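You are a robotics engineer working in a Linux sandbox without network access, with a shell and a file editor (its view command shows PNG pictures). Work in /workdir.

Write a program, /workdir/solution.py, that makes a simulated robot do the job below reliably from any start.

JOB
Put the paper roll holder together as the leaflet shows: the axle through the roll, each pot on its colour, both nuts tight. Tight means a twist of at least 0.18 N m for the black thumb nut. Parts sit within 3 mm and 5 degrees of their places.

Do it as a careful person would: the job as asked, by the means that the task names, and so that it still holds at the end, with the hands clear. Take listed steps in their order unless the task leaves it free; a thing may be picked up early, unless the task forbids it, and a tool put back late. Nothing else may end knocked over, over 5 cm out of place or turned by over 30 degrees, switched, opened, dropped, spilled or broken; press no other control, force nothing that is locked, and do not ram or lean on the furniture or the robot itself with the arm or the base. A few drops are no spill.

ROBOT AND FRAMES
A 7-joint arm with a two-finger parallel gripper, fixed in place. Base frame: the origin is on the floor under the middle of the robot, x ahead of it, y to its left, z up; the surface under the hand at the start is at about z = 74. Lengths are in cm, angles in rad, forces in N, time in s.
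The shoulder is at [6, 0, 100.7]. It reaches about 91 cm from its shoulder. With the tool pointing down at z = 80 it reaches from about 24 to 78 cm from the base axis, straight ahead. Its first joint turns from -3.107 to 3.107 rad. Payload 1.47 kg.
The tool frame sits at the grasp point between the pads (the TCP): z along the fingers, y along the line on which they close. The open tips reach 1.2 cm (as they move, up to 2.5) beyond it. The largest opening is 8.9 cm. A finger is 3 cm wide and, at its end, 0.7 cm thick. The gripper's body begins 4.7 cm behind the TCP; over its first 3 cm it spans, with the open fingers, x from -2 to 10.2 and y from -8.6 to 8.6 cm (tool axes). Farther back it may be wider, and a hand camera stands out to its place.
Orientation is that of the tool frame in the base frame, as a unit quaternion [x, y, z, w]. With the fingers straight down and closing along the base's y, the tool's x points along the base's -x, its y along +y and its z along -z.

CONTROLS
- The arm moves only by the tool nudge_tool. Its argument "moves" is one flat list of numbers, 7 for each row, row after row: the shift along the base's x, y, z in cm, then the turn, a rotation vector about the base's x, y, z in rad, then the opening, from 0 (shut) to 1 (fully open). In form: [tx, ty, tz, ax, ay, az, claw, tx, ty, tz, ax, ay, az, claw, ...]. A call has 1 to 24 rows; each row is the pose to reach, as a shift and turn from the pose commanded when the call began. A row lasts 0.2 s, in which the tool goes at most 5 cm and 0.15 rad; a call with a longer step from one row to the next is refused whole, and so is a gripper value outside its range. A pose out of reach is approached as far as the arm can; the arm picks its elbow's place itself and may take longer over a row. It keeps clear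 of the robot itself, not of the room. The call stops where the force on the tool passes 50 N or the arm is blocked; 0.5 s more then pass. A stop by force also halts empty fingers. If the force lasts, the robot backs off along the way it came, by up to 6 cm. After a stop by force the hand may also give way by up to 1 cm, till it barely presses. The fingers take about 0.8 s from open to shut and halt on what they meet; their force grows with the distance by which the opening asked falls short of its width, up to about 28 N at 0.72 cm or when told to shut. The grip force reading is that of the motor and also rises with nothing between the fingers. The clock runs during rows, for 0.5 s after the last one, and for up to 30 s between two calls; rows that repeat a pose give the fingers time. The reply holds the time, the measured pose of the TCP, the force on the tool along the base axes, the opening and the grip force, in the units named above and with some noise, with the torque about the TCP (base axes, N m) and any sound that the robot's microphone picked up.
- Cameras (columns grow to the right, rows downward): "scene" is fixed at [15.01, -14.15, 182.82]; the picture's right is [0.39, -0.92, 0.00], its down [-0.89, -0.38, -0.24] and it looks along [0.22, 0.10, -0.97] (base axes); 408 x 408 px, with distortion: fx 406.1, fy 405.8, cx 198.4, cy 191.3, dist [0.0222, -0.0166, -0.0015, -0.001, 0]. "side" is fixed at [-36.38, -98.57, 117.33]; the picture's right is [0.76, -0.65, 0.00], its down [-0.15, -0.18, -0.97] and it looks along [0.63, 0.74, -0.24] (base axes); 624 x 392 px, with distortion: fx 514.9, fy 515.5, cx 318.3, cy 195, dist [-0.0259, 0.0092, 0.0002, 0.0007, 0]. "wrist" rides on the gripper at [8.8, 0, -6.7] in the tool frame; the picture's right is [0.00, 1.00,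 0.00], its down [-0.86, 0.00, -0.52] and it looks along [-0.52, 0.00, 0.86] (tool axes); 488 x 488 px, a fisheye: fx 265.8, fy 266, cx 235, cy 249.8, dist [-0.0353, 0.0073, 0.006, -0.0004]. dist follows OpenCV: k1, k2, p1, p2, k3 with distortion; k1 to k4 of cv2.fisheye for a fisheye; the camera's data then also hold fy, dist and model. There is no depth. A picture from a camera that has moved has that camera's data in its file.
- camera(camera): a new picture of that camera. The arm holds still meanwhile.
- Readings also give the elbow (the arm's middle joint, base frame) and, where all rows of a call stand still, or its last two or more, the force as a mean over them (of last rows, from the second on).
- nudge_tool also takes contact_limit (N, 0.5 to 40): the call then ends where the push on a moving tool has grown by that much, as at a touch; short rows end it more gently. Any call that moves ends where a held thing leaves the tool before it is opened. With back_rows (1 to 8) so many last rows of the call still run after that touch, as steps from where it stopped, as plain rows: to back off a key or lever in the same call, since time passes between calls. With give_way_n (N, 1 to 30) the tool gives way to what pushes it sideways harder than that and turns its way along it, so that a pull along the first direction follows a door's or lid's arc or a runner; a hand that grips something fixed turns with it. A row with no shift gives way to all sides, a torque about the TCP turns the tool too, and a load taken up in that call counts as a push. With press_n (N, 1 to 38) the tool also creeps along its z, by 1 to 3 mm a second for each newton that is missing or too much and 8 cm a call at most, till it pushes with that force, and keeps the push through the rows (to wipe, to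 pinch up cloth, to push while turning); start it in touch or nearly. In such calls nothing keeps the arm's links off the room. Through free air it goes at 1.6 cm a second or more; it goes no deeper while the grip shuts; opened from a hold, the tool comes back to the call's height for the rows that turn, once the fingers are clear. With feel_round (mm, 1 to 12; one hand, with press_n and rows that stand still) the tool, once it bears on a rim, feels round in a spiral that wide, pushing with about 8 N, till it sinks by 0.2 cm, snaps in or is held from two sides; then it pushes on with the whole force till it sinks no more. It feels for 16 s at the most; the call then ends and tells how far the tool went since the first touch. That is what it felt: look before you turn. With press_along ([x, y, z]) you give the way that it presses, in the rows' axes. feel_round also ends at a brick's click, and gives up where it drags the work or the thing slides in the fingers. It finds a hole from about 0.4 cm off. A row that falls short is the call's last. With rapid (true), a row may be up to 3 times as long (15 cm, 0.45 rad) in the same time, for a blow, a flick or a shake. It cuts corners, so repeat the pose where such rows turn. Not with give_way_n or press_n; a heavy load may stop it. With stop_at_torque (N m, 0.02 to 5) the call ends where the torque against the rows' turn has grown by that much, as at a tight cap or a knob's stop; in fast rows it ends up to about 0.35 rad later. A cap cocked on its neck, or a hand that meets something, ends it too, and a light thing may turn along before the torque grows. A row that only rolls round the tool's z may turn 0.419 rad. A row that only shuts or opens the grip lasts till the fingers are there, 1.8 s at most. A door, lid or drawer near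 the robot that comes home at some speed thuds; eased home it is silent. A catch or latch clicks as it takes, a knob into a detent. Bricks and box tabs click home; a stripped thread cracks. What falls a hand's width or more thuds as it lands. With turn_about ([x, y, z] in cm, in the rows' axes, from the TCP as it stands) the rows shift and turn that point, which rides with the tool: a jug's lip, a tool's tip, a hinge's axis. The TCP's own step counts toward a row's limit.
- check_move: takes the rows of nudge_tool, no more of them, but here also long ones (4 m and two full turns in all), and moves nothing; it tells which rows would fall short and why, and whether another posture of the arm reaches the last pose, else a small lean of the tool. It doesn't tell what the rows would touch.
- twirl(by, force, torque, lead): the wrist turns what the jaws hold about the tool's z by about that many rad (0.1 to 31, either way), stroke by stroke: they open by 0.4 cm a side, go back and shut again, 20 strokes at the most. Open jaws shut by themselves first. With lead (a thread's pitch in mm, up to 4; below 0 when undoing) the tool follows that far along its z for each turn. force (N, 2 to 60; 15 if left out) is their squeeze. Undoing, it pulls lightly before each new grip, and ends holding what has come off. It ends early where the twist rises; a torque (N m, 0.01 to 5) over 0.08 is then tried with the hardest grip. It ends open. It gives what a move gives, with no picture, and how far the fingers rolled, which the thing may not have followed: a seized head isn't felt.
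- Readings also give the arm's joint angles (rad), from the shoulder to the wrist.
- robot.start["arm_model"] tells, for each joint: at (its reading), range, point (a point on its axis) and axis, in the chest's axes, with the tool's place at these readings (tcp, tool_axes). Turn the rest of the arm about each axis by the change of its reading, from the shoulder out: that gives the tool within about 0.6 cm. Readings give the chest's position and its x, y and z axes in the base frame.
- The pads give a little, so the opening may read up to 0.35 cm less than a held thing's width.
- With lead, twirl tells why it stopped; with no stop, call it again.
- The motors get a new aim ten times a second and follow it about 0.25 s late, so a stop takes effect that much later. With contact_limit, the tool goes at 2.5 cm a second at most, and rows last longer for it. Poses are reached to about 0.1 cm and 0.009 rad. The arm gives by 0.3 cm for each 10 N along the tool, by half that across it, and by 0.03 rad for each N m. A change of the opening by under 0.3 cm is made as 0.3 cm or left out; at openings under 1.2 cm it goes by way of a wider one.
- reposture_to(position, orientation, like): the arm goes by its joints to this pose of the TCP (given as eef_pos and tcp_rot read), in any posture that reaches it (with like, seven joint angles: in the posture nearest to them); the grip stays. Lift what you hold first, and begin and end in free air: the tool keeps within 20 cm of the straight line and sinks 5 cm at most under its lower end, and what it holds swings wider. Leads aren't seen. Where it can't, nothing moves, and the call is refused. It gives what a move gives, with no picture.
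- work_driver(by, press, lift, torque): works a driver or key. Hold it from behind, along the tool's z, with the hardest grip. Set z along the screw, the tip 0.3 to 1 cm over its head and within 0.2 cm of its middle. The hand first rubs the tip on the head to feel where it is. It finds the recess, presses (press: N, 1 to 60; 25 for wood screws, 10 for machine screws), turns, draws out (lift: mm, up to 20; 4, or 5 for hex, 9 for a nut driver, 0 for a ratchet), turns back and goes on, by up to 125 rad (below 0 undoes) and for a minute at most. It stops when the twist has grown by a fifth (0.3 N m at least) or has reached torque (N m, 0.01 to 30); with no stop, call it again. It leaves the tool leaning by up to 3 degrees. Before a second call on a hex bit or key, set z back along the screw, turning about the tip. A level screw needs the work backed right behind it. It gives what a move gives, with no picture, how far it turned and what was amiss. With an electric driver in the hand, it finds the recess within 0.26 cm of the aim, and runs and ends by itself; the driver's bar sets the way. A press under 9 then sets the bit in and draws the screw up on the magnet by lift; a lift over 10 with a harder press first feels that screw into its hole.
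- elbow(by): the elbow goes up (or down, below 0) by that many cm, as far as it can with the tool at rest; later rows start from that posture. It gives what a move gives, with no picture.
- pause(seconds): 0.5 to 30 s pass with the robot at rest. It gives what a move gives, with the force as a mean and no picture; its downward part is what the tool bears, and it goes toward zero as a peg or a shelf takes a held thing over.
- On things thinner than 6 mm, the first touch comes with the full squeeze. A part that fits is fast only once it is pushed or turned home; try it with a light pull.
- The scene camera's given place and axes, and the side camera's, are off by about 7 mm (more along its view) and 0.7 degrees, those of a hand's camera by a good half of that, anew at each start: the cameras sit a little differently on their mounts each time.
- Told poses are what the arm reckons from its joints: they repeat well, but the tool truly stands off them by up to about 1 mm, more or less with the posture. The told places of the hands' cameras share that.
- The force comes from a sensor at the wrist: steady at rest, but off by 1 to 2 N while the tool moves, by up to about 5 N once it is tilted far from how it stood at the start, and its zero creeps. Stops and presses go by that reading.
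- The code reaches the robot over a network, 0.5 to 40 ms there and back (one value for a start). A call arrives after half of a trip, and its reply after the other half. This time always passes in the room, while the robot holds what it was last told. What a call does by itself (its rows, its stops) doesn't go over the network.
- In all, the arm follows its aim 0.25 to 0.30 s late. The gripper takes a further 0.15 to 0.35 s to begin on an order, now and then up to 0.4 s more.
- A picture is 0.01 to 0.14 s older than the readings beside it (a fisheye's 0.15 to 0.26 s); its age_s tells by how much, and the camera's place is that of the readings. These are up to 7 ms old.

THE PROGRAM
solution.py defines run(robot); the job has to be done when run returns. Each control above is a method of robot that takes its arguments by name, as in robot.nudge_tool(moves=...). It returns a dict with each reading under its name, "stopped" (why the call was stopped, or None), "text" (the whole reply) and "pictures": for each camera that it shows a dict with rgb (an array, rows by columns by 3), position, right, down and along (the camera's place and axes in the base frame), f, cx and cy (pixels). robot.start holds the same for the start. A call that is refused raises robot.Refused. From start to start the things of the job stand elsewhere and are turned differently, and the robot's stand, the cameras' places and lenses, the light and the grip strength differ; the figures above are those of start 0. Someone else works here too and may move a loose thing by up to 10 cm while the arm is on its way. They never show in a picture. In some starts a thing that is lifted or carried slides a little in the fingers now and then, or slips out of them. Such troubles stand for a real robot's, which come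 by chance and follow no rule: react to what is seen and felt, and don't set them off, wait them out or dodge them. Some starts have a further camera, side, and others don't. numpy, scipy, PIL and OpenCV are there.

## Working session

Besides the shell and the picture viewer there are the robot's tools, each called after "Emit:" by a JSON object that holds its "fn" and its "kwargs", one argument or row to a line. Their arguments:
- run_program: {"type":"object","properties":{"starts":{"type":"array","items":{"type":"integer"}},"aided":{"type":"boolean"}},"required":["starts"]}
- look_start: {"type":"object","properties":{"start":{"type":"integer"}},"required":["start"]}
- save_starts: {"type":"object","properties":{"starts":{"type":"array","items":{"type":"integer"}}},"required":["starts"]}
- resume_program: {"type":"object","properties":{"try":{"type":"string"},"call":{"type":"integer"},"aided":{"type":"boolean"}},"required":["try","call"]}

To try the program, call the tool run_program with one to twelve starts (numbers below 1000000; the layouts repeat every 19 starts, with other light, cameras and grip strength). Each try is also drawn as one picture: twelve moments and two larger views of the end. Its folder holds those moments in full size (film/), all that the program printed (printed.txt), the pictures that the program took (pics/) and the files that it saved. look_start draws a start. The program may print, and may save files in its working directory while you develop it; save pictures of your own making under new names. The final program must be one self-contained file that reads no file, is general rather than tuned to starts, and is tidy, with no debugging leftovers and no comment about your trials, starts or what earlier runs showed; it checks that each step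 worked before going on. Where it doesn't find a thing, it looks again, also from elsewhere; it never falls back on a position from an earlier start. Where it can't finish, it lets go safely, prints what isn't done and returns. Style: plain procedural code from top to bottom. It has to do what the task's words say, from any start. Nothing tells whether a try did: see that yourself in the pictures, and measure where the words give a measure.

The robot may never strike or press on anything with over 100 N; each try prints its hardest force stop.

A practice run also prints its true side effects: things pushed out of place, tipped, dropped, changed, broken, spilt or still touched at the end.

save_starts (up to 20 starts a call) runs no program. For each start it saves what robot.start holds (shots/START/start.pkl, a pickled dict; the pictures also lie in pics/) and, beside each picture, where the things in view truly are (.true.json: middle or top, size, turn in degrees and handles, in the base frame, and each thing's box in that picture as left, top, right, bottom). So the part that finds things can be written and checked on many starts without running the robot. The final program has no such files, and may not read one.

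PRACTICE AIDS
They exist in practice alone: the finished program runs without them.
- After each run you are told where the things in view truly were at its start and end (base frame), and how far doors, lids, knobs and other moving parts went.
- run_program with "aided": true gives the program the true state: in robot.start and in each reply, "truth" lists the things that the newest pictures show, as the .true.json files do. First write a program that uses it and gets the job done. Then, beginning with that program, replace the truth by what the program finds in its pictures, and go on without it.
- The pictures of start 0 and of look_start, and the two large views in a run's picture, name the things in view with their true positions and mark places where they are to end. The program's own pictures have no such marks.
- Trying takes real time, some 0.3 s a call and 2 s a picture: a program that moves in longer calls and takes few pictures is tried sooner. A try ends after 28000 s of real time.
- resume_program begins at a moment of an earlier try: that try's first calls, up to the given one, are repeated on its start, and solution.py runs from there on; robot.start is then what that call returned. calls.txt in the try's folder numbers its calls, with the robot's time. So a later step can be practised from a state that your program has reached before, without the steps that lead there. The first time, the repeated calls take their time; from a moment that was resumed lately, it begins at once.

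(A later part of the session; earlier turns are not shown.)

```bash
cd /workdir; ls; wc -l src/*.py; cat mk.sh; cat src/s1_base.py src/s2_arm.py
```

```text
col.py
col2.py
dev.py
e1.py
e2.py
e3.py
e4.py
e5.py
ed.py
explib.py
geo.py
kin.py
lay.py
m1.py
m2.py
m3.py
m4.py
meas.py
mk.sh
mont.py
nutlib.py
nutset.py
o1.txt
o2.txt
pics
runs
shots
solution.py
src
src_016
src_018
start0
t1.py
t10.py
t11.py
t12.py
t13.py
t14.py
t15.py
t16.py
t17.py
t18.py
t19.py
t2.py
t20.py
t21.py
t22.py
t23.py
t24.py
t25.py
t26.py
t27.py
t3.py
t4.py
t5.py
t6.py
t7.py
t8.py
t9.py
v
    34 src/c1.py
    77 src/hooks.py
     8 src/m2.py
    31 src/m3.py
    19 src/m4.py
    12 src/m5.py
    56 src/mech.py
    51 src/mlib.py
   337 src/s1_base.py
   184 src/s2_arm.py
   304 src/s3_vision.py
   239 src/s4_find.py
   192 src/s5_look.py
   270 src/s6_handle.py
   334 src/s7_job.py
    23 src/x1.py
  2171 total
#!/bin/bash
cd /workdir
cat src/s[1-9]_*.py src/hooks.py > solution.py
if [ -n "$1" ]; then python3 - "$1" <<'PY' >> solution.py
import sys,pickle,base64
b=base64.b64encode(open(sys.argv[1],'rb').read()).decode()
print('''import base64
_S=pickle.loads(base64.b64decode(%r))
def survey():
    places.update(_S['places']); held.update(_S['held']); state.update(_S['state']); state['aim']=tool_pose()
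'''%b)
PY
fi
python3 -c "import ast;ast.parse(open('solution.py').read())"
"""Puts the paper roll holder together: pots, cheeks, roll on its axle, guide bar, thumb nuts.

Lengths are in cm, angles in rad, and a pose is a 4 x 4 matrix in the robot's base frame.
Each thing has a small model. It is found by its colour in the hand camera's pictures and
then measured by fitting the model's edges to the edges in the pictures.
"""
from contextlib import suppress
from functools import lru_cache
from itertools import islice, product

import cv2
import numpy as np
from scipy.spatial import ConvexHull
from scipy.spatial.transform import Rotation

X, Y, Z = np.eye(3)
PI = np.pi

# The kit. Places on the base are counted from the middle of its top.
BASE_THICK, BOARD_THICK = 2.3, 1.8
RECESS_X = {"red": -10.5, "yellow": -3.5, "green": 3.5, "blue": 10.5}
RECESS_Y, RECESS_DEPTH = 7.6, 1.0
SLOT_X, SLOT_DEPTH, BOARD_SLOT_DEPTH = 12.0, 1.5, 1.2
STUD_X, STUD_Y, STUD_HEIGHT, WASHER = 12.6, -8.8, 2.0, 0.08
POT_RADIUS, POT_HEIGHT = 2.5, 5.6
CHEEK_THICK, CHEEK_WIDTH, CHEEK_HEIGHT, NOTCH_DEPTH = 1.6, 5.6, 8.6, 3.0
ROLL_RADIUS, CORE_RADIUS, ROLL_LENGTH = 2.8, 1.0, 21.0
AXLE_RADIUS, AXLE_LENGTH = 0.8, 23.8
BAR_LENGTH, BAR_WIDTH, BAR_THICK = 28.0, 2.2, 1.0
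NUT_RADIUS, NUT_HEIGHT, NUT_PITCH, NUT_TRAVEL = 1.38, 1.3, 0.1, 0.6

POTS = [colour + " pot" for colour in RECESS_X]
CHEEKS = ["first cheek", "second cheek"]
NUTS = ["first nut", "second nut"]
SUPPORTS = ["base", "roll board", "parts board"]
PAINTS = ["red", "yellow", "green", "blue", "teal", "wood", "white", "dark", "edge"]

# The robot, and the table's height until it has been measured.
TABLE = 74.0
FULL_OPENING = 8.9
TIP_GIVE = 0.07
SHOULDER = np.array([6.0, 0.0, 100.7])
CAMERA_POST = np.array([-8.3, 17.5])
WRIST_BEHIND = 24.7

state = {}      # the robot, its last reading, the pose and opening last asked for, and so on
places = {}     # name -> pose of each thing that is known and not in the hand
held = {}       # name -> pose in the tool frame of what the hand carries


class Stuck(Exception):
    """A step cannot go on."""


# ---------------------------------------------------------------- poses

def shift(x=0.0, y=0.0, z=0.0):
    pose = np.eye(4)
    pose[:3, 3] = x, y, z
    return pose


def turn(vector):
    """The pose that turns by a rotation vector."""
    pose = np.eye(4)
    pose[:3, :3] = cv2.Rodrigues(np.array(vector, float))[0]
    return pose


def turn_of(pose):
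    return Rotation.from_matrix(pose[:3, :3]).as_rotvec()


def moved(pose, step, spin=(0, 0, 0)):
    """The pose shifted, and turned about its own origin, in the axes of its parent frame."""
    result = turn(spin) @ pose
    result[:3, 3] = pose[:3, 3] + step
    return result


def between(start, end, share):
    return moved(start, share * (end - start)[:3, 3], share * turn_of(end @ inverse(start)))


def inverse(pose):
    return np.linalg.inv(pose)


def carry(pose, points):
    return np.asarray(points, float) @ pose[:3, :3].T + pose[:3, 3]


def length(vectors):
    return np.linalg.norm(vectors, axis=-1)


def unit(vectors):
    return vectors / (length(vectors)[..., None] + 1e-12)


def wrap(angle):
    return (angle + PI) % (2 * PI) - PI


def heading(vector):
    return np.arctan2(vector[1], vector[0])


def bearing(pose):
    return heading(pose[:3, 3] - SHOULDER)


def gap(one, other):
    return length((one - other)[:3, 3])


def tool_down(yaw, tilt=0.0):
    """Fingers down with the camera towards yaw; a tilt swings the fingers that way too."""
    return turn(yaw * Z) @ turn(PI * X) @ turn(tilt * Y)


# ---------------------------------------------------------------- models
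# An edge sample is a row: point, tangent, the normals of its two faces, sort, paint.
# A sharp edge shows wherever one of its faces does, a round one only in the outline,
# and a rough one serves only to bring the model near. A mouth must be darker inside.

ROUGH, ROUND, SHARP, MOUTH = range(4)


def circle(radius, x=0.0, y=0.0, corners=36):
    angles = np.arange(corners) * 2 * PI / corners
    return np.c_[x + radius * np.cos(angles), y + radius * np.sin(angles)]


def rectangle(along, across, x=0.0, y=0.0):
    return np.array([(-1, -1), (1, -1), (1, 1), (-1, 1)]) * (along / 2, across / 2) + (x, y)


def edge(start, end, one, other, spacing, sort=SHARP, paint=None):
    start, end = np.array(start, float), np.array(end, float)
    count = max(1, round(length(end - start) / spacing))
    points = start + (np.arange(count)[:, None] + 0.5) / count * (end - start)
    rest = np.r_[unit(end - start), one, other, sort, PAINTS.index(paint) if paint else -1]
    return np.c_[points, np.tile(rest, (count, 1))]


def sides(profile):
    """Start, end and outward normal of each side of an anticlockwise profile."""
    ends = np.roll(profile, -1, axis=0)
    return [(a, b, unit(np.array([b[1] - a[1], a[0] - b[0], 0]))) for a, b in zip(profile, ends)]


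def rim(profile, z, spacing, up=1.0, inward=0.0, sort=SHARP):
    """The rim of an opening in a flat face, seen from the side that up and inward point to."""
    return np.vstack([edge((*a, z), (*b, z), up * Z - inward * out, up * Z - inward * out, spacing, sort)
                      for a, b, out in sides(profile)])


def patch(profile, z, paint):
    """The outline of a flat patch of paint."""
    return np.vstack([edge((*a, z), (*b, z), Z + 0.1 * out, 0.1 * out - Z, 1.0, ROUGH, paint)
                      for a, b, out in sides(profile)])


def placed(edges, frame):
    directions = edges[:, 3:12].reshape(-1, 3) @ frame[:3, :3].T
    return np.c_[carry(frame, edges[:, :3]), directions.reshape(-1, 9), edges[:, 12:]]


def planes_of(corners):
    return np.unique(ConvexHull(corners).equations.round(4), axis=0)


def prism(profile, low, high, paint, spacing, frame=np.eye(4), more=()):
    """The model of a convex prism along z, with further edges, all turned by frame."""
    walls = sides(profile)
    edges, sort = list(more), SHARP if len(walls) < 9 else ROUND
    for (a, b, out), before in zip(walls, walls[-1:] + walls):
        edges.append(edge((*a, high), (*b, high), Z, out, spacing, SHARP, paint))
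        edges.append(edge((*a, low), (*b, low), -Z, out, spacing, SHARP, paint))
        edges.append(edge((*a, low), (*a, high), before[2], out, spacing, sort, paint))
    edges = placed(np.vstack(edges), frame)
    corners = carry(frame, [(*corner, z) for corner in profile for z in (low, high)])
    cloud = np.vstack([corners, edges[:, :3]])
    cloud = cloud[np.unique((cloud / 0.6).round(), axis=0, return_index=True)[1]]
    return {"edges": edges, "solids": [planes_of(corners)], "corners": corners, "cloud": cloud,
            "paint": paint, "radius": length(corners).max()}


def cylinder(radius, height, chamfers, paint, spacing, frame=np.eye(4), more=()):
    """The model of a cylinder along z with a chamfer at each end, of which only the outline counts."""
    walls, more = sides(circle(1.0, corners=48 if radius > 1 else 24)), list(more)
    for (side, chamfer), (a, b, out) in product(zip((-1, 1), chamfers), walls):
        slope = unit(out + side * Z)
        for size, back, face in ((radius, chamfer, out), (radius - chamfer, 0, side * Z)):
            z = side * (height / 2 - back)
            more.append(edge((*size * a, z), (*size * b, z), slope, face, spacing, ROUND, paint))
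    model = prism(circle(radius, corners=len(walls)), -height / 2, height / 2, paint, spacing, frame, more)
    model["edges"] = model["edges"][model["edges"][:, 12] != SHARP]
    return model


def base_model():
    more = []
    for colour, x in RECESS_X.items():
        disc = circle(2.19, x, RECESS_Y)
        more += [rim(circle(2.55, x, RECESS_Y), 0, 0.5), patch(disc, -0.9, colour),
                 rim(disc, -0.9, 0.5, 0.2, 0.9)]
    for side in (-1, 1):
        more += [rim(rectangle(1.63, 5.63, side * SLOT_X), 0, 0.35),
                 rim(circle(0.92, side * STUD_X, STUD_Y, 24), WASHER, 0.5)]
    model = prism(rectangle(32, 23), -BASE_THICK, 0, "wood", 0.9, more=more)
    model["edges"][model["edges"][:, 2] < -1.1, 12] = ROUGH
    for side in (-1, 1):
        stud = prism(circle(0.3, side * STUD_X, STUD_Y, 8), 0, STUD_HEIGHT, None, 1.0)
        model["solids"] += stud["solids"]
    return model


def cheek_model():
    """Its notch opens upwards and to +x. The short edges count thrice, as they tell its height in the fingers."""
    top, face, back = CHEEK_HEIGHT / 2, CHEEK_THICK / 2, -0.15
    half = [(CHEEK_WIDTH / 2, -top), (CHEEK_WIDTH / 2, top - 0.8), (2.2, top)]
    profile = np.array(half + [(-y, z) for y, z in half[::-1]])
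    model = prism(profile, -face, face, "teal", 0.3, turn(2 * PI / 3 * unit(X + Y + Z)))
    x, y, z = model["edges"][:, :3].T
    floor = top - NOTCH_DEPTH
    notch = [edge((back, -1.2, top), (back, 1.2, top), Z, Z, 0.15),
             edge((face, -0.84, floor), (face, 0.84, floor), X, X, 0.2)]
    for side in (-1, 1):
        notch += [edge((back, side * 1.2, top), (face, side * 1.2, top), Z, Z, 0.15),
                  edge((face, side * 0.84, floor), (face, side * 0.84, top - 0.85), X, X, 0.2)]
    short = model["edges"][abs(model["edges"][:, 3]) > 0.9]
    model["edges"] = np.vstack([model["edges"][~((x > 0) & (abs(y) < 1.3) & (z > 0))], short, short] + notch)
    return model


def make_models():
    mouth = [rim(circle(2.2, corners=80), POT_HEIGHT / 2, 0.5, sort=MOUTH)]
    core = [rim(circle(CORE_RADIUS)[::side], side * ROLL_LENGTH / 2, 0.5, side, sort=MOUTH) for side in (-1, 1)]
    holes = [rim(circle(0.36, x, 0, 16), side * BAR_THICK / 2, 0.5, side)
             for x in (-STUD_X, STUD_X) for side in (-1, 1)]
    bore = [rim(circle(0.35, corners=12)[::side], side * NUT_HEIGHT / 2, 0.5, side, sort=MOUTH) for side in (-1, 1)]
    board = prism(rectangle(30, 25), -BOARD_THICK, 0, "wood", 1.0)
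    wedge = np.array([(-9.65, 0), (9.65, 0), (0, 26.5)])
    models = {
        "base": base_model(), "roll board": board, "parts board": board,
        "leaflet": prism(wedge, -21, 21, "white", 1.0, turn(PI / 2 * X)),
        "roll": prism(circle(ROLL_RADIUS, corners=48), -ROLL_LENGTH / 2, ROLL_LENGTH / 2, "white", 0.5,
                      turn(PI / 2 * Y), core),
        "axle": cylinder(AXLE_RADIUS, AXLE_LENGTH, (0.2, 0.2), "wood", 0.3, turn(PI / 2 * Y)),
        "bar": prism(rectangle(BAR_LENGTH, BAR_WIDTH), -BAR_THICK / 2, BAR_THICK / 2, "teal", 0.4, more=holes),
    }
    front = models["leaflet"]["edges"][models["leaflet"]["edges"][:, 0] < 0.01]
    models["leaflet"].update(edges=front, cloud=front[:, :3])
    for colour in RECESS_X:
        models[colour + " pot"] = cylinder(POT_RADIUS, POT_HEIGHT, (0.2, 0.03), colour, 0.3, more=mouth)
    for cheek, nut in zip(CHEEKS, NUTS):
        models[cheek] = cheek_model()
        models[nut] = cylinder(NUT_RADIUS, NUT_HEIGHT, (0.1, 0.1), "dark", 0.2, more=bore)
    return models


MODELS = make_models()


def kind_of(name):
    return name.split()[-1]


def round_axis(name):
    return {"pot": Z, "nut": Z, "roll": X, "axle": X}.get(kind_of(name))


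@lru_cache(maxsize=None)
def symmetries(name):
    """The turns that leave a thing as it was; those about a round thing's axis come in steps."""
    halves = [0 * X] + {"roll": [Z], "axle": [Z], "bar": [X, Y, Z]}.get(kind_of(name), [])
    spins = [0 * X] if round_axis(name) is None else [step * PI / 12 * round_axis(name) for step in range(24)]
    return np.array([turn(PI * half) @ turn(spin) for half in halves for spin in spins])


def tip_reach(opening):
    """How far the finger tips reach beyond the TCP at an opening."""
    return np.sqrt(5.5 ** 2 - (3.5465 - (FULL_OPENING - opening) / 2) ** 2) - 3.004


@lru_cache(maxsize=None)
def hand_parts(opening):
    """Surface points of the hand's convex parts in the tool frame; the finger blades come first."""
    inner, tip = opening / 2, tip_reach(opening)
    elbow = max(inner + 4.2, 6.3)
    finger = [((-1.5, 1.5, inner, inner + 0.7, tip), (-1.5, 1.5, inner, inner + 1.3, tip - 3.9), 0.5),
              ((-1.5, 1.5, inner, inner + 1.6, tip - 3.9), (-1.5, 1.5, inner, inner + 3.3, tip - 5.8), 0.9),
              ((-1.5, 1.5, inner, inner + 3.3, tip - 5.8), (-1.5, 1.5, 1.0, elbow, -6.5), 1.2),
              ((-1.5, 1.5, 1.0, elbow, -6.5), (-1.5, 1.5, 1.0, elbow, -8.5), 1.5)]
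    body = [((-2.7, 2.7, -5.3, 5.3, -4.7), (-3.75, 3.75, -4.5, 4.5, -15.0), 1.4),
            ((7.2, 10.2, -1.7, 1.7, -5.3), (7.2, 11.8, -1.7, 1.7, -8.2), 1.0),
            ((3.0, 11.8, -1.7, 1.7, -8.2), (3.0, 11.0, -1.7, 1.7, -12.0), 1.8),
            ((-5.6, -3.0, -2.0, 2.0, -7.5), (-5.6, -3.0, -2.0, 2.0, -12.5), 1.8),
            ((-4.0, 4.0, -4.0, 4.0, -15.0), (-4.5, 4.5, -4.5, 4.5, -29.0), 3.0)]
    parts = []
    for (front, back, spacing), side in list(product(finger, (1, -1))) + list(product(body, (1,))):
        sizes = (front[1] - front[0], back[3] - back[2], front[4] - back[4])
        grid = np.array(list(product(*[np.linspace(0, 1, 2 + int(abs(size) / spacing)) for size in sizes])))
        a, b, c = grid[((grid == 0) | (grid == 1)).any(axis=1)].T
        x0, x1, y0, y1, z = (np.array(front) + c[:, None] * (np.array(back) - front)).T
        parts.append(np.c_[x0 + a * (x1 - x0), side * (y0 + b * (y1 - y0)), z])
    return parts


def hand_cloud(opening):
    return np.vstack(hand_parts(round(opening, 1)))


def distance_to(name, pose, points):
    """Distance of each point from a thing; below zero inside it, and rather too small than too great."""
    local = carry(inverse(pose), points)
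    corners = MODELS[name]["corners"]
    rough = np.maximum(local - corners.max(axis=0), corners.min(axis=0) - local).max(axis=1)
    near = rough < 4
    if near.any():
        rough[near] = np.min([(local[near] @ planes[:, :3].T + planes[:, 3]).max(axis=1)
                              for planes in MODELS[name]["solids"]], axis=0)
    return rough


def clearance(points, but=()):
    """The least distance from the points to the table and the known things; the leaflet counts as nearer."""
    least = points[:, 2].min() - state["table"]
    low = points[points[:, 2] < state["table"] + 16]
    for name, pose in places.items():
        if name == "leaflet":
            least = min(least, distance_to(name, pose, points).min() - 0.7)
        elif name not in but and len(low):
            least = min(least, distance_to(name, pose, low).min())
    return least


# ---------------------------------------------------------------- the arm

def arm_at(joints):
    """Each joint's place and axis, and the tool's pose, at these joint angles."""
    model, chain = state["arm"], state["chest"]
    points, axes = [], []
    for point, axis, angle, start in zip(model["point"], model["axis"], joints, model["at"]):
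        points.append(chain[:3, :3] @ point + chain[:3, 3])
        axes.append(chain[:3, :3] @ axis)
        joint = turn(np.multiply(axis, angle - start))
        joint[:3, 3] = point - joint[:3, :3] @ point
        chain = chain @ joint
    tool = shift(*model["tcp"])
    tool[:3, :3] = np.transpose(model["tool_axes"])
    return np.array(points), np.array(axes), chain @ tool


def solve_arm(pose, joints):
    """Joint angles near the given ones, with the same third one, that give a tool pose; or None."""
    joints = np.array(joints, float)
    for _ in range(30):
        points, axes, tool = arm_at(joints)
        error = np.r_[(pose - tool)[:3, 3] / 30, turn_of(pose @ inverse(tool))]
        if abs(error).max() < 1e-3:
            return joints
        jacobian = np.vstack([np.cross(axes, tool[:3, 3] - points).T / 30, axes.T])
        jacobian[:, 2] = 0
        step = np.linalg.solve(jacobian.T @ jacobian + 1e-3 * np.eye(7), jacobian.T @ error)
        joints += step * min(1, 0.5 / abs(step).max())
    return None


def within_reach(pose):
    wrist = carry(pose, -WRIST_BEHIND * Z)
    return 21 < length(wrist - SHOULDER) < 71 and length((wrist - SHOULDER)[:2]) > 17


def posture_for(pose):
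    """Joint angles for a tool pose, elbow up, off the joints' ends and the camera's post; or None."""
    if not within_reach(pose):
        return None
    spare = np.array([0.15, 0.15, 0.15, 0.04, 0.15, 0.15, 0.2])
    low, high = np.transpose(state["arm"]["range"]) + (spare, -spare)
    first = bearing(pose @ shift(z=-WRIST_BEHIND))
    for swivel in (0.0, -0.4, 0.4, -0.8, 0.8):
        joints = solve_arm(pose, [first, 0.2, swivel, 1.6, 0.0, 1.2, first - heading(pose[:3, 1]) - PI / 2])
        if joints is None:
            return None
        joints[6] = wrap(joints[6])
        if length(arm_at(joints)[0][3, :2] - CAMERA_POST) > 13:
            return joints if (joints > low).all() and (joints < high).all() else None
    return None


def tool_pose():
    """The tool's pose as last measured."""
    pose = shift(*state["reading"]["eef_pos"])
    pose[:3, :3] = Rotation.from_quat(state["reading"]["tcp_rot"]).as_matrix()
    return pose


def command(control, aim, **arguments):
    """Runs one of the robot's controls; aim is where it should leave the tool, if that is known."""
    reading = getattr(state["robot"], control)(**arguments)
    state["reading"] = reading
    state["aim"] = tool_pose()
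    if aim is not None and not reading["stopped"] and gap(aim, state["aim"]) < 0.6:
        state["aim"] = aim
    if held and "left the tool" in (reading["stopped"] or ""):
        state["reading"] = state["robot"].pause(seconds=1.0)
        raise Stuck("the %s slipped out of the fingers" % next(iter(held)))
    return reading["stopped"]


def follow(poses, **options):
    """Sends one row for each tool pose; gives why the robot stopped, or None."""
    start, rows = state["aim"], []
    for pose in poses:
        rows += [*(pose - start)[:3, 3], *turn_of(pose @ inverse(start)), state["opening"] / FULL_OPENING]
    return command("nudge_tool", poses[-1], moves=[float(value) for value in rows], **options)


def move(pose, step=3.0, **options):
    """Moves the tool in a straight line, step cm a row; gives why the robot stopped, or None."""
    start = state["aim"]
    count = int(max(gap(pose, start) / step, length(turn_of(pose @ inverse(start))) / 0.12)) + 1
    poses = [between(start, pose, (row + 1) / count) for row in range(count)]
    for first in range(0, count, 24):
        stopped = follow(poses[first:first + 24], **options)
        if stopped:
            return stopped
    return None


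def move_by(step, rate=3.0, **options):
    return move(moved(state["aim"], step), rate, **options)


def set_opening(opening):
    """Opens or shuts the fingers; gives the opening that they then have."""
    state["opening"] = float(np.clip(opening, 0, FULL_OPENING))
    follow([state["aim"]] * 2)
    return state["reading"]["opening"]


def room_at(pose, but=()):
    """Clearance of the hand and its load with the tool at a pose."""
    clouds = [hand_cloud(state["reading"]["opening"])]
    clouds += [carry(grip, MODELS[name]["cloud"]) for name, grip in held.items()]
    return clearance(carry(pose, np.vstack(clouds)), but)


def room_along(start, end):
    """Clearance along a straight move, which may be as tight as it likes next to its start."""
    count = int(gap(start, end) / 1.5) + 1
    allowed = max(0.0, 1.5 - room_at(start))
    return min(room_at(between(start, end, share)) + allowed for share in np.linspace(0, 1, count + 1)[1:])


def lifted(pose, height, pull):
    """The pose raised until hand and load are height above the table, and drawn in towards the robot."""
    clouds = [hand_cloud(state["reading"]["opening"])]
    clouds += [carry(grip, MODELS[name]["cloud"]) for name, grip in held.items()]
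    rise = max(0.0, state["table"] + height - carry(pose, np.vstack(clouds))[:, 2].min())
    outward = (pose[:3, 3] - SHOULDER) * (1, 1, 0)
    return moved(pose, rise * Z - unit(outward) * min(pull, max(0.0, length(outward) - 38)))


def find_way(goal):
    """The lowest free way to a pose: up, across by the joints, and down. None if there is none."""
    heights = (5, 7, 9, 11, 14, 19, 30) if held else (12, 19, 30)
    ways = sorted(product(heights, (0, 8, 16, 28), (0, 8, 16, 28)), key=lambda way: way[0] + 0.3 * (way[1] + way[2]))
    legs = {}
    for height, *pulls in ways:
        for end, (pose, pull) in enumerate(zip((state["aim"], goal), pulls)):
            if (end, height, pull) not in legs:
                via = lifted(pose, height, pull)
                joints = posture_for(via) if end else solve_arm(via, state["reading"]["joint angles"])
                free = joints is not None and room_at(via) > 1.4 and room_along(pose, via) > 1.2
                legs[end, height, pull] = (via, joints) if free else None
        first, last = legs[0, height, pulls[0]], legs[1, height, pulls[1]]
        if first and last:
            count = int(abs((last[1] - first[1]) * (3, 3, 2, 3, 1, 1, 0.8)).max() / 0.1) + 2
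            if all(room_at(arm_at(joints)[2]) > 1.4 for joints in np.linspace(first[1], last[1], count)):
                return first, last
    return None


def swing(pose, joints):
    """Goes to a pose by the joints, or straight if the robot refuses that."""
    try:
        return command("reposture_to", pose, position=pose[:3, 3].tolist(), like=joints.tolist(),
                       orientation=Rotation.from_matrix(pose[:3, :3]).as_quat().tolist())
    except state["robot"].Refused:
        return move(pose)


def travel(goal):
    """Takes the tool to a pose in free air; tells whether it got there."""
    way = find_way(goal)
    if way is None:
        return False
    (start, first), (end, last) = way
    if gap(start, state["aim"]) > 0.3 and move(start):
        return False
    count = int(abs((last - first) * (1, 1, 1, 1, 0.5, 0.5, 0.2)).max() / 0.55) + 1
    for joints in np.linspace(first, last, count + 1)[1:-1]:
        if swing(arm_at(joints)[2], joints):
            return False
    if swing(end, last) or (gap(end, goal) > 0.01 and move(goal)):
        return False
    return gap(tool_pose(), goal) < 0.6


def begin(robot):
    chest = shift(*robot.start["chest position"])
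    chest[:3, :3] = np.transpose(robot.start["chest axes"])
    state.update(robot=robot, reading=robot.start, arm=robot.start["arm_model"], chest=chest,
                 opening=FULL_OPENING, table=TABLE, mount=np.eye(4), calibrated=False, casts=[],
                 mounted=[], holes=[], misses=[], homes={}, threaded=False, hangs=0, tight=[])
    state["aim"] = tool_pose()
    state["eye"] = inverse(tool_pose()) @ camera_pose(robot.start["pictures"]["wrist"])
```

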